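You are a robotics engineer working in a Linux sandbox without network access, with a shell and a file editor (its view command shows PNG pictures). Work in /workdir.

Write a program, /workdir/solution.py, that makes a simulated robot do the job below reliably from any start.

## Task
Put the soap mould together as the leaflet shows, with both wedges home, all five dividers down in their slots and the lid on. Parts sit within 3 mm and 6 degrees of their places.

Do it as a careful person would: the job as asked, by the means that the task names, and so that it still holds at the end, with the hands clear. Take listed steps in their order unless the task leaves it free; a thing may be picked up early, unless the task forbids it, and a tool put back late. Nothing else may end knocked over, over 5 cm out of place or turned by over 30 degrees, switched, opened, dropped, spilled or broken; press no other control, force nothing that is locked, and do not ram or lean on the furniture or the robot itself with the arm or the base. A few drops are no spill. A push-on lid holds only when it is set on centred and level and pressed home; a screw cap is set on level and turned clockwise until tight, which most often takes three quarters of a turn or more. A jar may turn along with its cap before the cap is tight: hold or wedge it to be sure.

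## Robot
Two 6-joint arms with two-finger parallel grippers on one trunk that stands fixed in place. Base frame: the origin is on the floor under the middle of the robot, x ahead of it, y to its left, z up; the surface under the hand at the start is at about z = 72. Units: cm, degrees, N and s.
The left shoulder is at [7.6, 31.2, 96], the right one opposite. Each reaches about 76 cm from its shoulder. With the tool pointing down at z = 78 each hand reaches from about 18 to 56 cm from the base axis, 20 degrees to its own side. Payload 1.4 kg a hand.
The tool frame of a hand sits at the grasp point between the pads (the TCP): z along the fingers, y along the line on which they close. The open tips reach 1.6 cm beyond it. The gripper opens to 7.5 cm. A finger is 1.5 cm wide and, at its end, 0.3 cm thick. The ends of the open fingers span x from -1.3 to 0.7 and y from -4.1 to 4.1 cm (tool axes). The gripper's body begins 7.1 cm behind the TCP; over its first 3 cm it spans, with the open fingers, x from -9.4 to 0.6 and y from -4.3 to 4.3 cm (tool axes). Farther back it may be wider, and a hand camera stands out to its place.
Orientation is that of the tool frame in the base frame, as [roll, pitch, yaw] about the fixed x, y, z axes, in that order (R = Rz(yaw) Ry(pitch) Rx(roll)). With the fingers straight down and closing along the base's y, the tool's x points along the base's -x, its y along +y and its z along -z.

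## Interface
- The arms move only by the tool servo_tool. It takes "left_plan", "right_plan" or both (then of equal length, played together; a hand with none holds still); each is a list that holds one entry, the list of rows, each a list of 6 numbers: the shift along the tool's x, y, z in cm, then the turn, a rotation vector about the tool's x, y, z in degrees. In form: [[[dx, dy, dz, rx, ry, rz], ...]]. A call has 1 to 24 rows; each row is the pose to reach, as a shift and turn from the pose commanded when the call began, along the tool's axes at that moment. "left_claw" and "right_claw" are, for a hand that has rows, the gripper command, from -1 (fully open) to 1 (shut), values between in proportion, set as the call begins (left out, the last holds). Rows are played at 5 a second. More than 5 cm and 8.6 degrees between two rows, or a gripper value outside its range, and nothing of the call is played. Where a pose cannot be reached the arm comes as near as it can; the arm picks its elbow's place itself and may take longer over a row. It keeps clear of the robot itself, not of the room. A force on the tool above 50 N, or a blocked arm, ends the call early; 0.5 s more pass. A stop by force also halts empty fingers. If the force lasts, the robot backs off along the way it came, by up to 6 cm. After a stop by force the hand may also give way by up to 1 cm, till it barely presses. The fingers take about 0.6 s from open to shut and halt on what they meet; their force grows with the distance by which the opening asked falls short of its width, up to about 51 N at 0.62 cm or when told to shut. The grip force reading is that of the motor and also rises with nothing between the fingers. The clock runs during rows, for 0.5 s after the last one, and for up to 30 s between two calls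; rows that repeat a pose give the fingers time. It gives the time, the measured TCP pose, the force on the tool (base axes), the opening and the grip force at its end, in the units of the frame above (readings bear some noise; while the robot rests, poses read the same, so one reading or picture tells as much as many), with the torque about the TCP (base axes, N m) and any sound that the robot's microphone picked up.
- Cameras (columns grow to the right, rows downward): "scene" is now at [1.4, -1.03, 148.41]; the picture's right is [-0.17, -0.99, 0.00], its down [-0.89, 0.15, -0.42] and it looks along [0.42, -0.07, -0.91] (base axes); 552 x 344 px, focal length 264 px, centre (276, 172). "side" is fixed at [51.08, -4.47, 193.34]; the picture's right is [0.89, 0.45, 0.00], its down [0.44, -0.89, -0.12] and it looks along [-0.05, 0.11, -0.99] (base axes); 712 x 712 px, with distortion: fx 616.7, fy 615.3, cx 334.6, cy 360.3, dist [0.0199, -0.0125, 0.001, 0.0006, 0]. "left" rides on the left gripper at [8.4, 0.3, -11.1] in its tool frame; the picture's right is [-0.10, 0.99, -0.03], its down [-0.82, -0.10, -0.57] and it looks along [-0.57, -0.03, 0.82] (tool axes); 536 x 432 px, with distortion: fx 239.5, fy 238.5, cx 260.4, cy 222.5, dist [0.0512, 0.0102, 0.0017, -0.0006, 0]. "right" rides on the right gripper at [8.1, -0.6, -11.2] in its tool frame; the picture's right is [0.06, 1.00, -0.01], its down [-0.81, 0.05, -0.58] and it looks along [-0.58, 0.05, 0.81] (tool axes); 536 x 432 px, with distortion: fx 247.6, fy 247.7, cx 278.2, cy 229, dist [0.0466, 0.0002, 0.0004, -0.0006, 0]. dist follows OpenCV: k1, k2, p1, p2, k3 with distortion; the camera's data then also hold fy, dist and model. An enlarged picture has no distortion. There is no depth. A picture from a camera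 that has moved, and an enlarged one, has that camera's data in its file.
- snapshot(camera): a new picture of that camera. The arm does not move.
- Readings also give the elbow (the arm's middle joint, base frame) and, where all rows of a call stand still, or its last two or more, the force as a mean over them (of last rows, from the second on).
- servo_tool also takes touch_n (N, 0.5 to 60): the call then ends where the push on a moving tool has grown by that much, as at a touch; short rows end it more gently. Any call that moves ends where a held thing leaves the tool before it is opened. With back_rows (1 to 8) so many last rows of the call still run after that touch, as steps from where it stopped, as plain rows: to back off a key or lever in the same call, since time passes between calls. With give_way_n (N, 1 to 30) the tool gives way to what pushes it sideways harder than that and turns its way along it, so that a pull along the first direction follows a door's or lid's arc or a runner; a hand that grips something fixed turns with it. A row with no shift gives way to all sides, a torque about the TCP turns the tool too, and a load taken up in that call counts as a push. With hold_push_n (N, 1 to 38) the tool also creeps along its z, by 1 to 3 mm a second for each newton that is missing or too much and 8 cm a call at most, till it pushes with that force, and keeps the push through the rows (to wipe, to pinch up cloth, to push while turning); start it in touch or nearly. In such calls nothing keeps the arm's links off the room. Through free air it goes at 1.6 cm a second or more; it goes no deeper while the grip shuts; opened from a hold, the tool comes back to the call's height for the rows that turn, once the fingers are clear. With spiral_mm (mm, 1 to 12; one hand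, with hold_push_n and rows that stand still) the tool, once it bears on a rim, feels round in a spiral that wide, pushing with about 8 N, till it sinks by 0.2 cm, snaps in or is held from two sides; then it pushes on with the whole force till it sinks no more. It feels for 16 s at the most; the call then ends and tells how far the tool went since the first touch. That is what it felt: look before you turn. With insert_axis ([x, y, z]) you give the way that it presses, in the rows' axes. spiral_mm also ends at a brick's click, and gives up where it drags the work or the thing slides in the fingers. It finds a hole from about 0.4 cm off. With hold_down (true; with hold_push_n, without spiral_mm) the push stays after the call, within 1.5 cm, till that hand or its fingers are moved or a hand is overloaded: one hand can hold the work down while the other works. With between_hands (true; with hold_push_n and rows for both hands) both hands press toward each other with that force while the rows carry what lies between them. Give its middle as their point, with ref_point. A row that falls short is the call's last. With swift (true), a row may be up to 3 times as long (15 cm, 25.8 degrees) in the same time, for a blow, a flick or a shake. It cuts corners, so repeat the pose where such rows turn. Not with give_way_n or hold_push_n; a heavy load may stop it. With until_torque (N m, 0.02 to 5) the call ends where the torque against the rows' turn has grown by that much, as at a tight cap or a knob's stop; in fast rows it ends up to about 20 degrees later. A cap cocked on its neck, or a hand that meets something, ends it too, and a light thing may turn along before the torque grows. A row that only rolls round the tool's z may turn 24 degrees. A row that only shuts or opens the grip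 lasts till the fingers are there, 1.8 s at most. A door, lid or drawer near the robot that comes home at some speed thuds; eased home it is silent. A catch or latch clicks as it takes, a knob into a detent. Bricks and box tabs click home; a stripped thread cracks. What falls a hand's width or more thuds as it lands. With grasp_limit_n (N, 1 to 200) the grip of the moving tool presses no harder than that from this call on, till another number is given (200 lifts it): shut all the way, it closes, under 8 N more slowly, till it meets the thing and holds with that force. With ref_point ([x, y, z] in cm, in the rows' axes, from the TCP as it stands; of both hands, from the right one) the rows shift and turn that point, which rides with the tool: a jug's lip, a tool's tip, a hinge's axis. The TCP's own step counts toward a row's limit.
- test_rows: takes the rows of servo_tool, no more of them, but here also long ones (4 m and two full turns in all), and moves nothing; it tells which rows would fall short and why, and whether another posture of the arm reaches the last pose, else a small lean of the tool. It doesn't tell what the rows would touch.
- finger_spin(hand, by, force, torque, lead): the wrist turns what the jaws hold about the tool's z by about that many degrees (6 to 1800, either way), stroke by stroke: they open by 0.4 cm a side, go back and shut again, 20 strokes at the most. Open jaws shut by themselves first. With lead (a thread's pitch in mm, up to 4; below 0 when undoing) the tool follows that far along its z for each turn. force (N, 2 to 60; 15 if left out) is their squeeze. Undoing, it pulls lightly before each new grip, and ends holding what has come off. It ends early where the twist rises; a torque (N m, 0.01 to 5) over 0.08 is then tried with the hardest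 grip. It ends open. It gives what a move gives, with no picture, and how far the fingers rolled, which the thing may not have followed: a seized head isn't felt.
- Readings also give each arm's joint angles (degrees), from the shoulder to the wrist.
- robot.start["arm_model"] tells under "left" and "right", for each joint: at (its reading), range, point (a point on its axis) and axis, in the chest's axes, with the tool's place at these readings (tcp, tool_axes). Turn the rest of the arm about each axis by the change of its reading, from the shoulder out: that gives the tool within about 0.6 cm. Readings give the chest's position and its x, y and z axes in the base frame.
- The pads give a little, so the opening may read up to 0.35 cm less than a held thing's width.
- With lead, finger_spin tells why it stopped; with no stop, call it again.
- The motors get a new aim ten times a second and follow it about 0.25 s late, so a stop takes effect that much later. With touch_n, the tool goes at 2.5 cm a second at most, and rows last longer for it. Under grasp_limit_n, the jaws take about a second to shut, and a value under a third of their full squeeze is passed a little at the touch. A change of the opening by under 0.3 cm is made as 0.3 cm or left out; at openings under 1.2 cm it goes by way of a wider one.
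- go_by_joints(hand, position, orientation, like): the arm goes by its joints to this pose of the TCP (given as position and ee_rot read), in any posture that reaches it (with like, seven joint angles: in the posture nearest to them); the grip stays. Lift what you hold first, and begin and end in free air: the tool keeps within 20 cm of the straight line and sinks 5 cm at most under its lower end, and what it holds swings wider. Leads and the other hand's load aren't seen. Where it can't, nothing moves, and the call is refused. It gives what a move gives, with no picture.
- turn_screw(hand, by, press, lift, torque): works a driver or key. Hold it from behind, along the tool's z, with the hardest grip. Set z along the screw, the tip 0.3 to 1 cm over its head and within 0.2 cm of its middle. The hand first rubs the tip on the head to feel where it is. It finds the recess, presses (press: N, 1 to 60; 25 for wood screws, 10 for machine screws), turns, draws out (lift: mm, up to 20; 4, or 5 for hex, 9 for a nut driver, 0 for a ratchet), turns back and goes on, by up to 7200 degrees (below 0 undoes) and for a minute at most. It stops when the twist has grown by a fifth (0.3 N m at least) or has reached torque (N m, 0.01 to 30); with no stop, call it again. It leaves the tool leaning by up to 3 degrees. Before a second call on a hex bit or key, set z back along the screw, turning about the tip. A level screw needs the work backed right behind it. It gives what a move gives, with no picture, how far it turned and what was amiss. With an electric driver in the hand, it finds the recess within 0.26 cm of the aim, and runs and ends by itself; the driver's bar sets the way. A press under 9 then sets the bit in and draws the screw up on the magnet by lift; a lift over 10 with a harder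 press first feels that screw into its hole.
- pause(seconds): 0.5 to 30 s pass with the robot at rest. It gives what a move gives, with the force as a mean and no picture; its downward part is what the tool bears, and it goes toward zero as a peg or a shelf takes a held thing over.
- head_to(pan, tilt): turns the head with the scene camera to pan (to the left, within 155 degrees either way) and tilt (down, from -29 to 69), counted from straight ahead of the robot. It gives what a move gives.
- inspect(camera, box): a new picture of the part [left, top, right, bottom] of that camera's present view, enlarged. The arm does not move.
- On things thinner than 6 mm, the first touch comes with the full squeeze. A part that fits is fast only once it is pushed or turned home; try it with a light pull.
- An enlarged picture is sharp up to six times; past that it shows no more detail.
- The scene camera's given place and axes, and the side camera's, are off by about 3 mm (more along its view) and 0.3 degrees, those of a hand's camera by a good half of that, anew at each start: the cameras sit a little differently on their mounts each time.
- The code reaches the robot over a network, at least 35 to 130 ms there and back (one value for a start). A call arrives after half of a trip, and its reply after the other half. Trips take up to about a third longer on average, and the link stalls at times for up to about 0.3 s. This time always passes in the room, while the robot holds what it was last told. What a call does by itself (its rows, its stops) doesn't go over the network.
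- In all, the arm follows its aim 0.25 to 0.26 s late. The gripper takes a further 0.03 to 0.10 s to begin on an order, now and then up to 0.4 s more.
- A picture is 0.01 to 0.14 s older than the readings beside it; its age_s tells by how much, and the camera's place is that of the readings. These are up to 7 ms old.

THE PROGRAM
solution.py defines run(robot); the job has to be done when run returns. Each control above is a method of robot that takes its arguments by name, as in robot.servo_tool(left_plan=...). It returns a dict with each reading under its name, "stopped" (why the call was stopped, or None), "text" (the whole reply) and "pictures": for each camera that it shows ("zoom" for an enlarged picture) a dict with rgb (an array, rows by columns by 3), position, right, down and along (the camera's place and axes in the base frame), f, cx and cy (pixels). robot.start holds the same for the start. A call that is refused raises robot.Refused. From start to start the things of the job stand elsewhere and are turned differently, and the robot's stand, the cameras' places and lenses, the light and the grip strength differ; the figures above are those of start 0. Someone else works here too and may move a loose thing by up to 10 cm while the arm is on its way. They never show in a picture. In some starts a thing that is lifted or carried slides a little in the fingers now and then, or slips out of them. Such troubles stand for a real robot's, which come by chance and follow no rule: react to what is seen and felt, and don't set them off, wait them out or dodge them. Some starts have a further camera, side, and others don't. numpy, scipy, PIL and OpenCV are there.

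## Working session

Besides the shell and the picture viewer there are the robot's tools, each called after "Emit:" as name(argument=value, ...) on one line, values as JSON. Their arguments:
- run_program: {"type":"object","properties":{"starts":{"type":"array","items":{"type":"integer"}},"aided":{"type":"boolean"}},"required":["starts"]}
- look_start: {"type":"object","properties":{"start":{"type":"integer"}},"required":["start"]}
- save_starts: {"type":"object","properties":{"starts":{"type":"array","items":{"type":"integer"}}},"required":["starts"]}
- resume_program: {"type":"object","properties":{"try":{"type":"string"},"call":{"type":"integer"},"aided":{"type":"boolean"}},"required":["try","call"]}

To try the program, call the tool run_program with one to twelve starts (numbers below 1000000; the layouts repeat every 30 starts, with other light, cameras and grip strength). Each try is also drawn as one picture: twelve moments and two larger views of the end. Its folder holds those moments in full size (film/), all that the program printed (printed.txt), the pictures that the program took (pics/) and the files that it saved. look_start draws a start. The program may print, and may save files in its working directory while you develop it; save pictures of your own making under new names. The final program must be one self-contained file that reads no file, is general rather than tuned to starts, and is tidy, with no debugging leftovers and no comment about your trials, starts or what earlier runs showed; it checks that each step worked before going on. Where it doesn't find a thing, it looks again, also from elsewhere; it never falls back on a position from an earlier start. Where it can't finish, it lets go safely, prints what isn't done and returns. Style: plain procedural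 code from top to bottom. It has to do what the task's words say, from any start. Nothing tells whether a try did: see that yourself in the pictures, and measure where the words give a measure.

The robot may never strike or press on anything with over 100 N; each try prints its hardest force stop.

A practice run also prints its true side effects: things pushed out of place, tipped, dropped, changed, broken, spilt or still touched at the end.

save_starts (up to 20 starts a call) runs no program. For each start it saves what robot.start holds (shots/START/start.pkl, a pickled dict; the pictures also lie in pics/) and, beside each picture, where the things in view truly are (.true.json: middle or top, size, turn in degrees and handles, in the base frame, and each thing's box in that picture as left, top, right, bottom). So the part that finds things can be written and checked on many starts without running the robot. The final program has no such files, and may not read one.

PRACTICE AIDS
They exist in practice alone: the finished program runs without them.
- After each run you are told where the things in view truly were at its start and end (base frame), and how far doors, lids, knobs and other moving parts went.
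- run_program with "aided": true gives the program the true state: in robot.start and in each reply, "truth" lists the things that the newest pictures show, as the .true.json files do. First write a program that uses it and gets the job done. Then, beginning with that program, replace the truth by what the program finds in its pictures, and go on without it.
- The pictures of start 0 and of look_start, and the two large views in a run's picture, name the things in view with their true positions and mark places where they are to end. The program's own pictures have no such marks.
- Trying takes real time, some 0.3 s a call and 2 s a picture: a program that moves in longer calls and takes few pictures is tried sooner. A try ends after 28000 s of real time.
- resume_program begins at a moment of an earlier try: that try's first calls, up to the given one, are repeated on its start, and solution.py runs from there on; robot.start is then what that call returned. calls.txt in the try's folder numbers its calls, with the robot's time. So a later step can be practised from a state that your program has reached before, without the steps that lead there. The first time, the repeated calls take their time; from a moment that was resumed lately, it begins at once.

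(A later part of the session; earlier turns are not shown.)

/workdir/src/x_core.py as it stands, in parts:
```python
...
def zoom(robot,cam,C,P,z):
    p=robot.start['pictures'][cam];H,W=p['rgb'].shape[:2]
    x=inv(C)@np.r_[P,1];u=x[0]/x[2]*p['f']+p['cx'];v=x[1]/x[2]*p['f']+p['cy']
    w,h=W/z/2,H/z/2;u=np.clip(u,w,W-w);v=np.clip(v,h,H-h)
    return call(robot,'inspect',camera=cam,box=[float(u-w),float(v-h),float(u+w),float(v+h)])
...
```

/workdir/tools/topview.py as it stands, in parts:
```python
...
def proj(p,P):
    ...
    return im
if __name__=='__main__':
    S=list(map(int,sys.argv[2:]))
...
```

View /workdir/tmp/a.png

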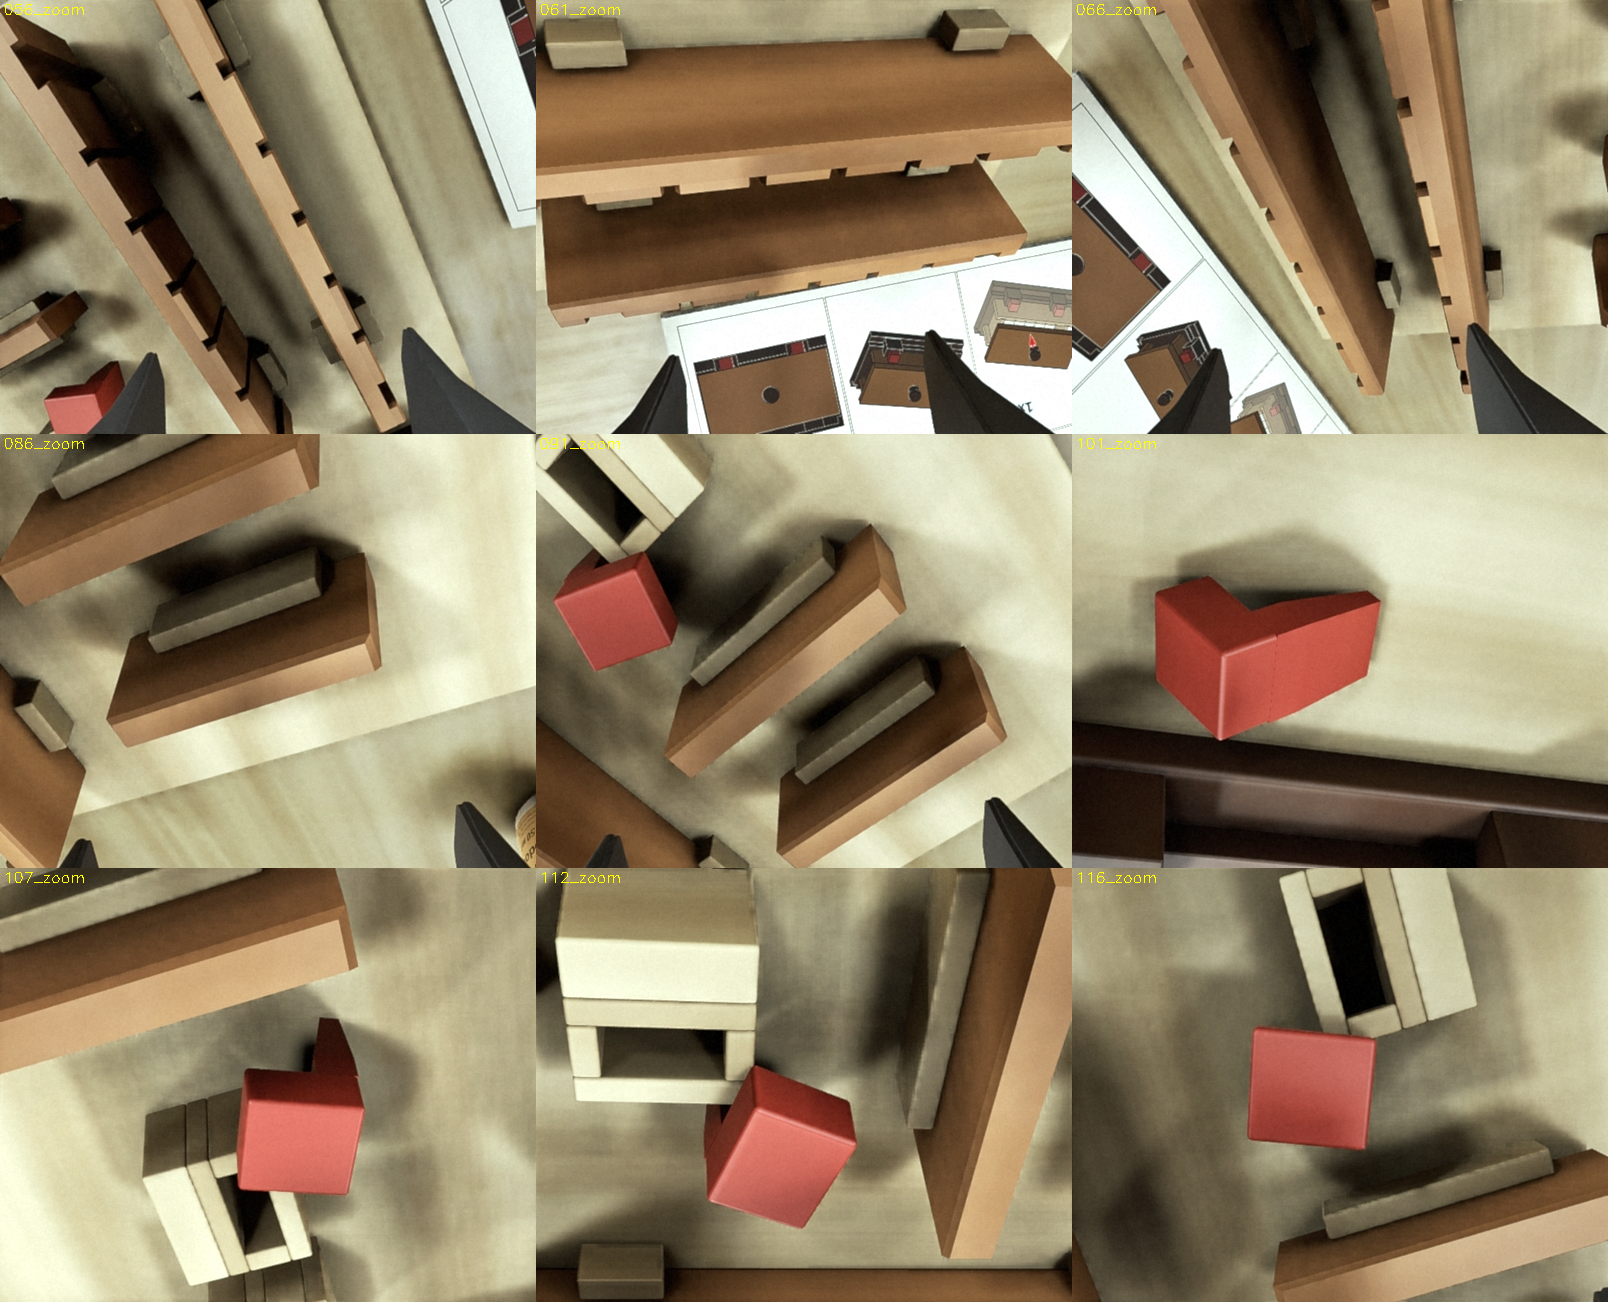

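View /workdir/tmp/b.png

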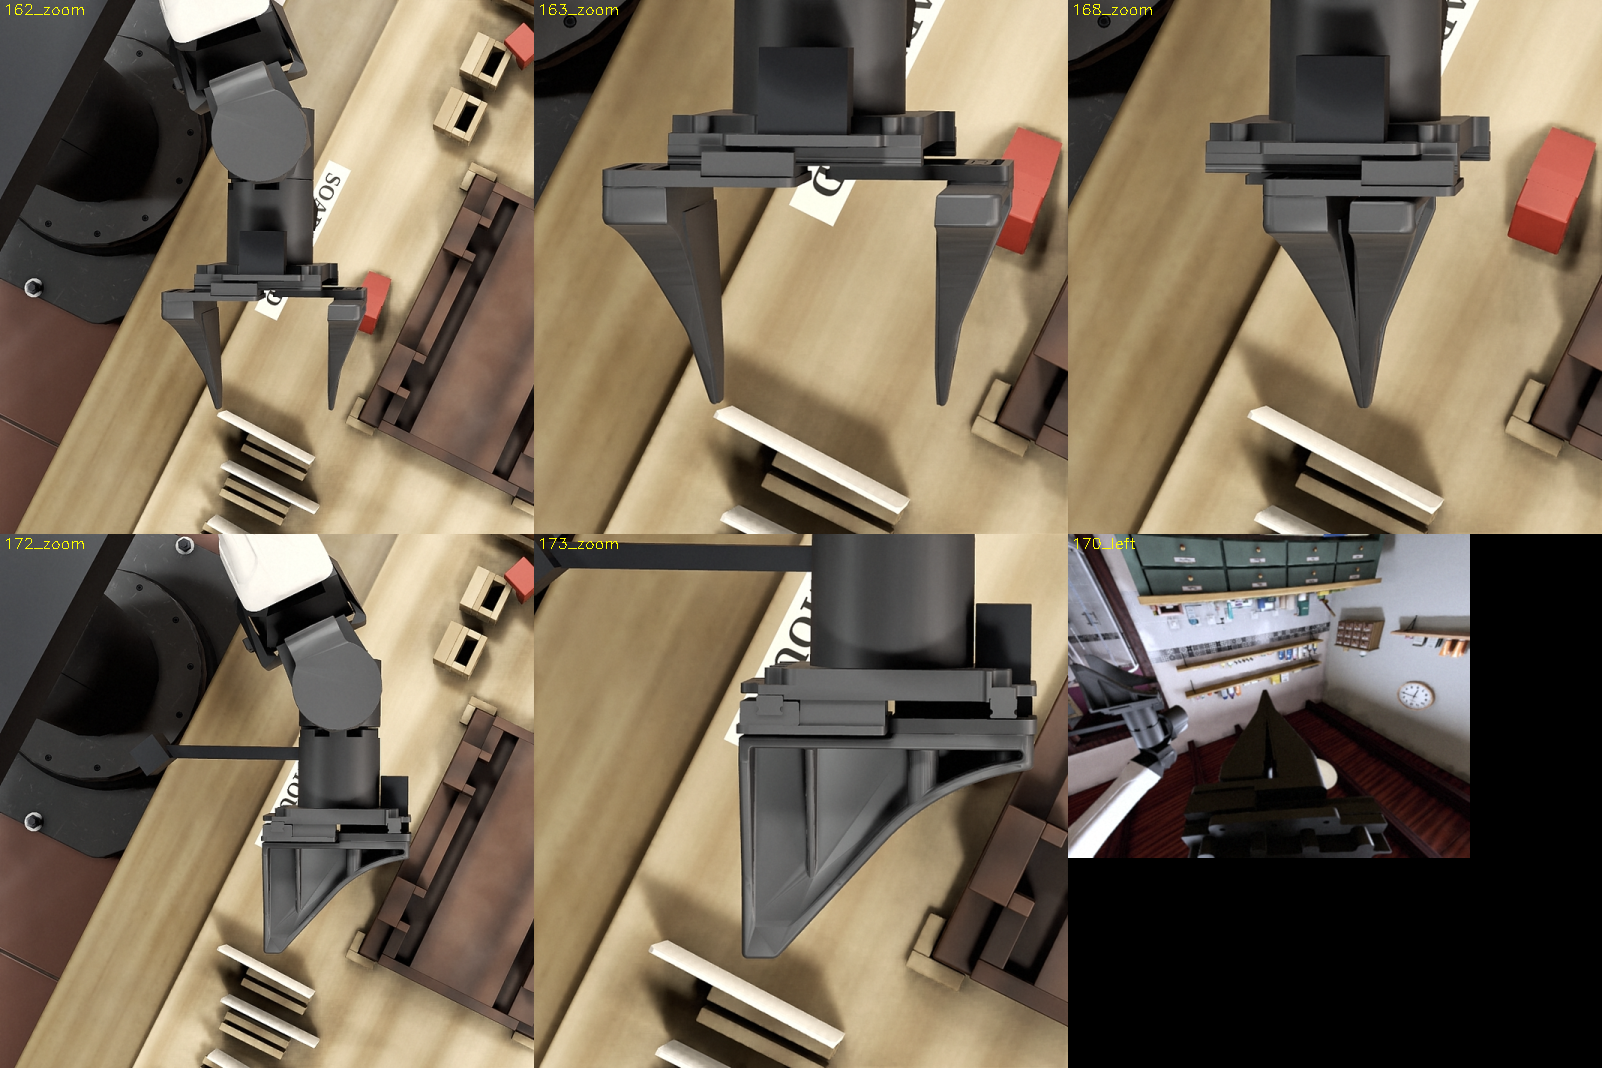

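```bash
cd /workdir; cat > tools/common.py <<'E'
import json,pickle,sys,glob,os,numpy as np,cv2
from scipy.spatial.transform import Rotation
np.set_printoptions(precision=2,suppress=True,linewidth=200)
def load(f):
    p=json.load(open(f[:-4]+'.json'));p={k:np.array(v) if isinstance(v,list) else v for k,v in p.items()}
    p['rgb']=cv2.imread(f)[...,::-1].copy();return p
E
cat > tools/rect.py <<'E'
from common import *
from topview import proj
def rect(f,c,yaw,z,ur,vr,ppc):
    p=load(f);a=np.radians(yaw);u=np.array([np.cos(a),np.sin(a),0]);v=np.array([-np.sin(a),np.cos(a),0])
    U,V=np.meshgrid(np.arange(ur[0],ur[1],1/ppc),np.arange(vr[1],vr[0],-1/ppc))
    q=proj(p,np.array(c)+[0,0,z]+U[...,None]*u+V[...,None]*v).astype(np.float32)
    im=cv2.remap(p['rgb'],q[...,0],q[...,1],cv2.INTER_CUBIC)
    im=(255*(im/255.)**0.65).astype(np.uint8)
    for x in range(int(ur[0]),int(ur[1])+1):
        cv2.putText(im,str(x),(int((x-ur[0])*ppc)-5,12),0,0.4,(0,0,255),1)
        for y in range(int(vr[0]),int(vr[1])+1):
            cv2.circle(im,(int((x-ur[0])*ppc),int((vr[1]-y)*ppc)),1,(0,255,0),-1)
    for y in range(int(vr[0]),int(vr[1])+1): cv2.putText(im,str(y),(2,int((vr[1]-y)*ppc)+4),0,0.4,(0,0,255),1)
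    return im
if __name__=='__main__':
    a=rect('runs/004_start0/pics/013_zoom.png' if 0 else sys.argv[1],[56.6,-1,73.1],-89.3,2.2,(-13,13),(-10,11),48)
    b=rect(sys.argv[2],[56.6,-1,73.1],-89.3,2.2,(-13,13),(-11,11),48)
    cv2.imwrite('tmp/a.png',np.vstack([a,b])[...,::-1])
E
python3 - <<'E'
import json,glob
for f in sorted(glob.glob('runs/004_start0/pics/0[01]*zoom.json')): 
    j=json.load(open(f));print(f[-13:],j['position'],j['f'],j['cx'],j['cy'])
E
head -12 runs/004_start0/calls.txt; python3 tools/rect.py runs/003_start0/pics/002_zoom.png runs/004_start0/pics/003_zoom.png
```

```text
003_zoom.json [1.4, -1.04, 148.41] 1318.9 414.5 442.5
004_zoom.json [1.4, -1.03, 148.41] 448.3 319.8 243.2
005_zoom.json [1.4, -1.03, 148.41] 1582.6 366.6 312.7
006_zoom.json [1.4, -1.03, 148.41] 1580.8 851.3 289.5
007_zoom.json [1.4, -1.03, 148.41] 1186.7 -10.8 547.6
008_zoom.json [1.4, -1.03, 148.41] 1318.9 817.5 407.5
010_zoom.json [1.4, -1.03, 148.41] 1318.9 872.0 223.0
011_zoom.json [1.4, -1.03, 148.41] 1318.9 5.0 345.5
012_zoom.json [51.08, -4.47, 193.34] 2773.4 202.4 41.7
013_zoom.json [51.08, -4.47, 193.34] 926.2 340.3 269.5
014_zoom.json [51.08, -4.47, 193.34] 3697.3 510.8 29.0
015_zoom.json [51.08, -4.47, 193.34] 3694.6 104.1 707.8
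016_zoom.json [51.08, -4.47, 193.34] 2782.4 406.5 -791.2
017_zoom.json [51.08, -4.47, 193.34] 3076.6 -143.2 612.4
018_zoom.json [51.08, -4.47, 193.34] 3078.4 119.9 834.9
019_zoom.json [51.08, -4.47, 193.34] 3087.7 780.6 -453.4
1 1.5 s servo_tool
2 4.5 s servo_tool
3 4.6 s inspect
4 4.7 s inspect
5 4.8 s inspect
6 4.8 s inspect
7 4.9 s inspect
8 5.0 s inspect
9 5.1 s inspect
10 5.2 s inspect
11 5.3 s inspect
12 5.4 s inspect
```

View /workdir/tmp/a.png

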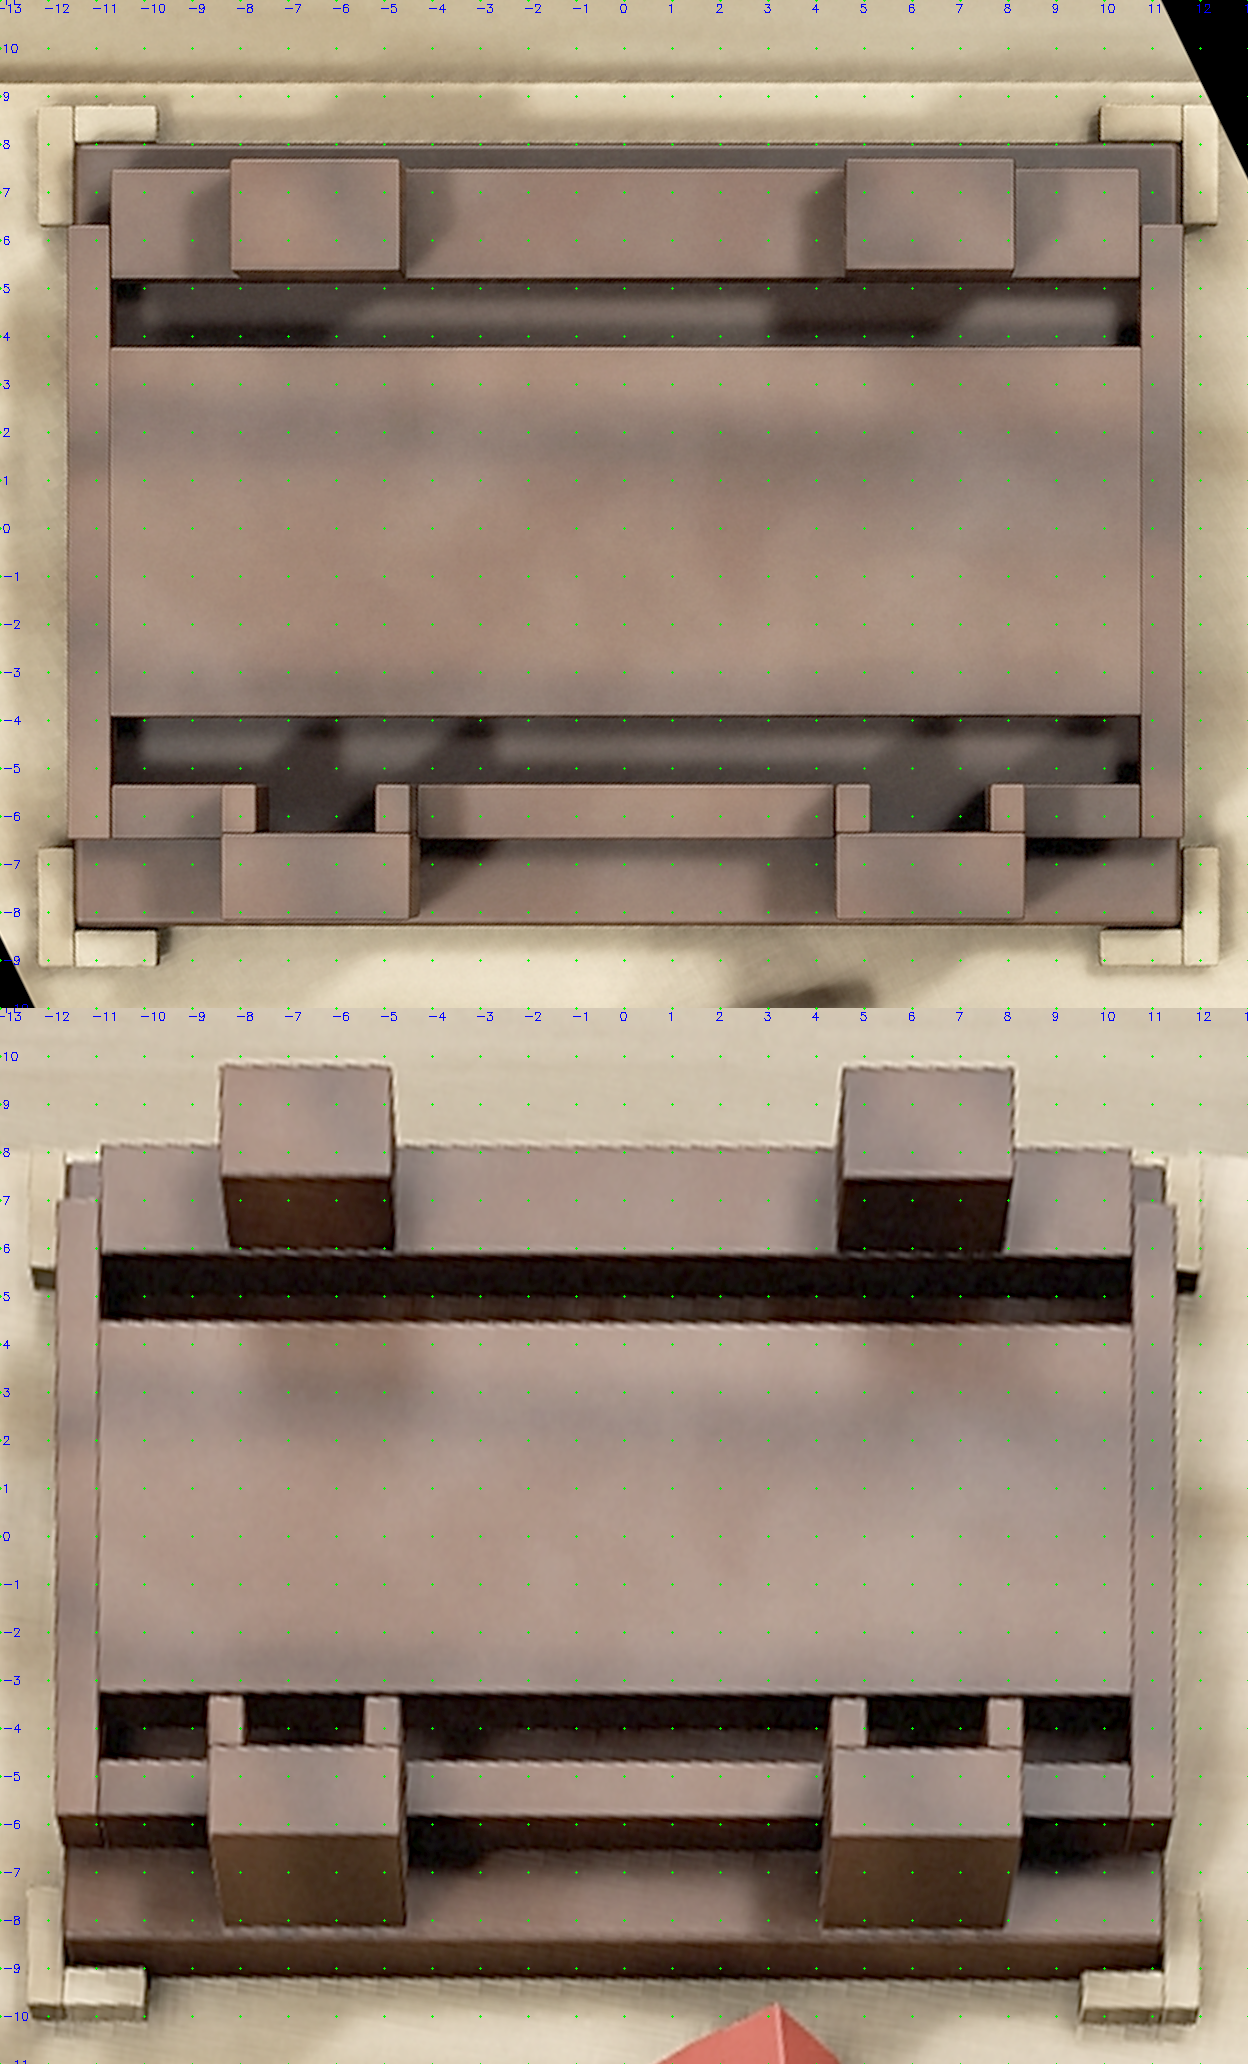

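```bash
cd /workdir; python3 - <<'E'
import sys;sys.path.insert(0,'tools')
from rect import *
P='runs/004_start0/pics/'
c=[56.6,-1,73.1]
a=rect('runs/003_start0/pics/003_zoom.png',c,-89.3,2.0,(-41,-12),(-17,8),30)
b=rect(P+'019_zoom.png',c,-89.3,2.0,(15,39),(-19,-5),30)
d=rect(P+'013_zoom.png',c,-89.3,0,(-12,12),(-23,-12),30)
cv2.imwrite('tmp/a.png',np.hstack([a,np.vstack([b,d])])[...,::-1])
E
P=runs/004_start1/pics; ls $P/*zoom.png | xargs -n1 basename | tr '\n' ' '
```

```text
003_zoom.png 004_zoom.png 005_zoom.png 006_zoom.png 007_zoom.png 008_zoom.png 009_zoom.png 010_zoom.png 011_zoom.png 013_zoom.png 014_zoom.png 015_zoom.png 016_zoom.png 017_zoom.png 018_zoom.png 019_zoom.png 055_zoom.png 060_zoom.png 065_zoom.png 070_zoom.png 075_zoom.png 080_zoom.png 085_zoom.png 090_zoom.png 095_zoom.png 100_zoom.png 146_zoom.png 147_zoom.png 149_zoom.png 150_zoom.png 152_zoom.png 153_zoom.png 154_zoom.png 158_zoom.png 159_zoom.png 160_zoom.png 163_zoom.png 164_zoom.png 165_zoom.png 
```

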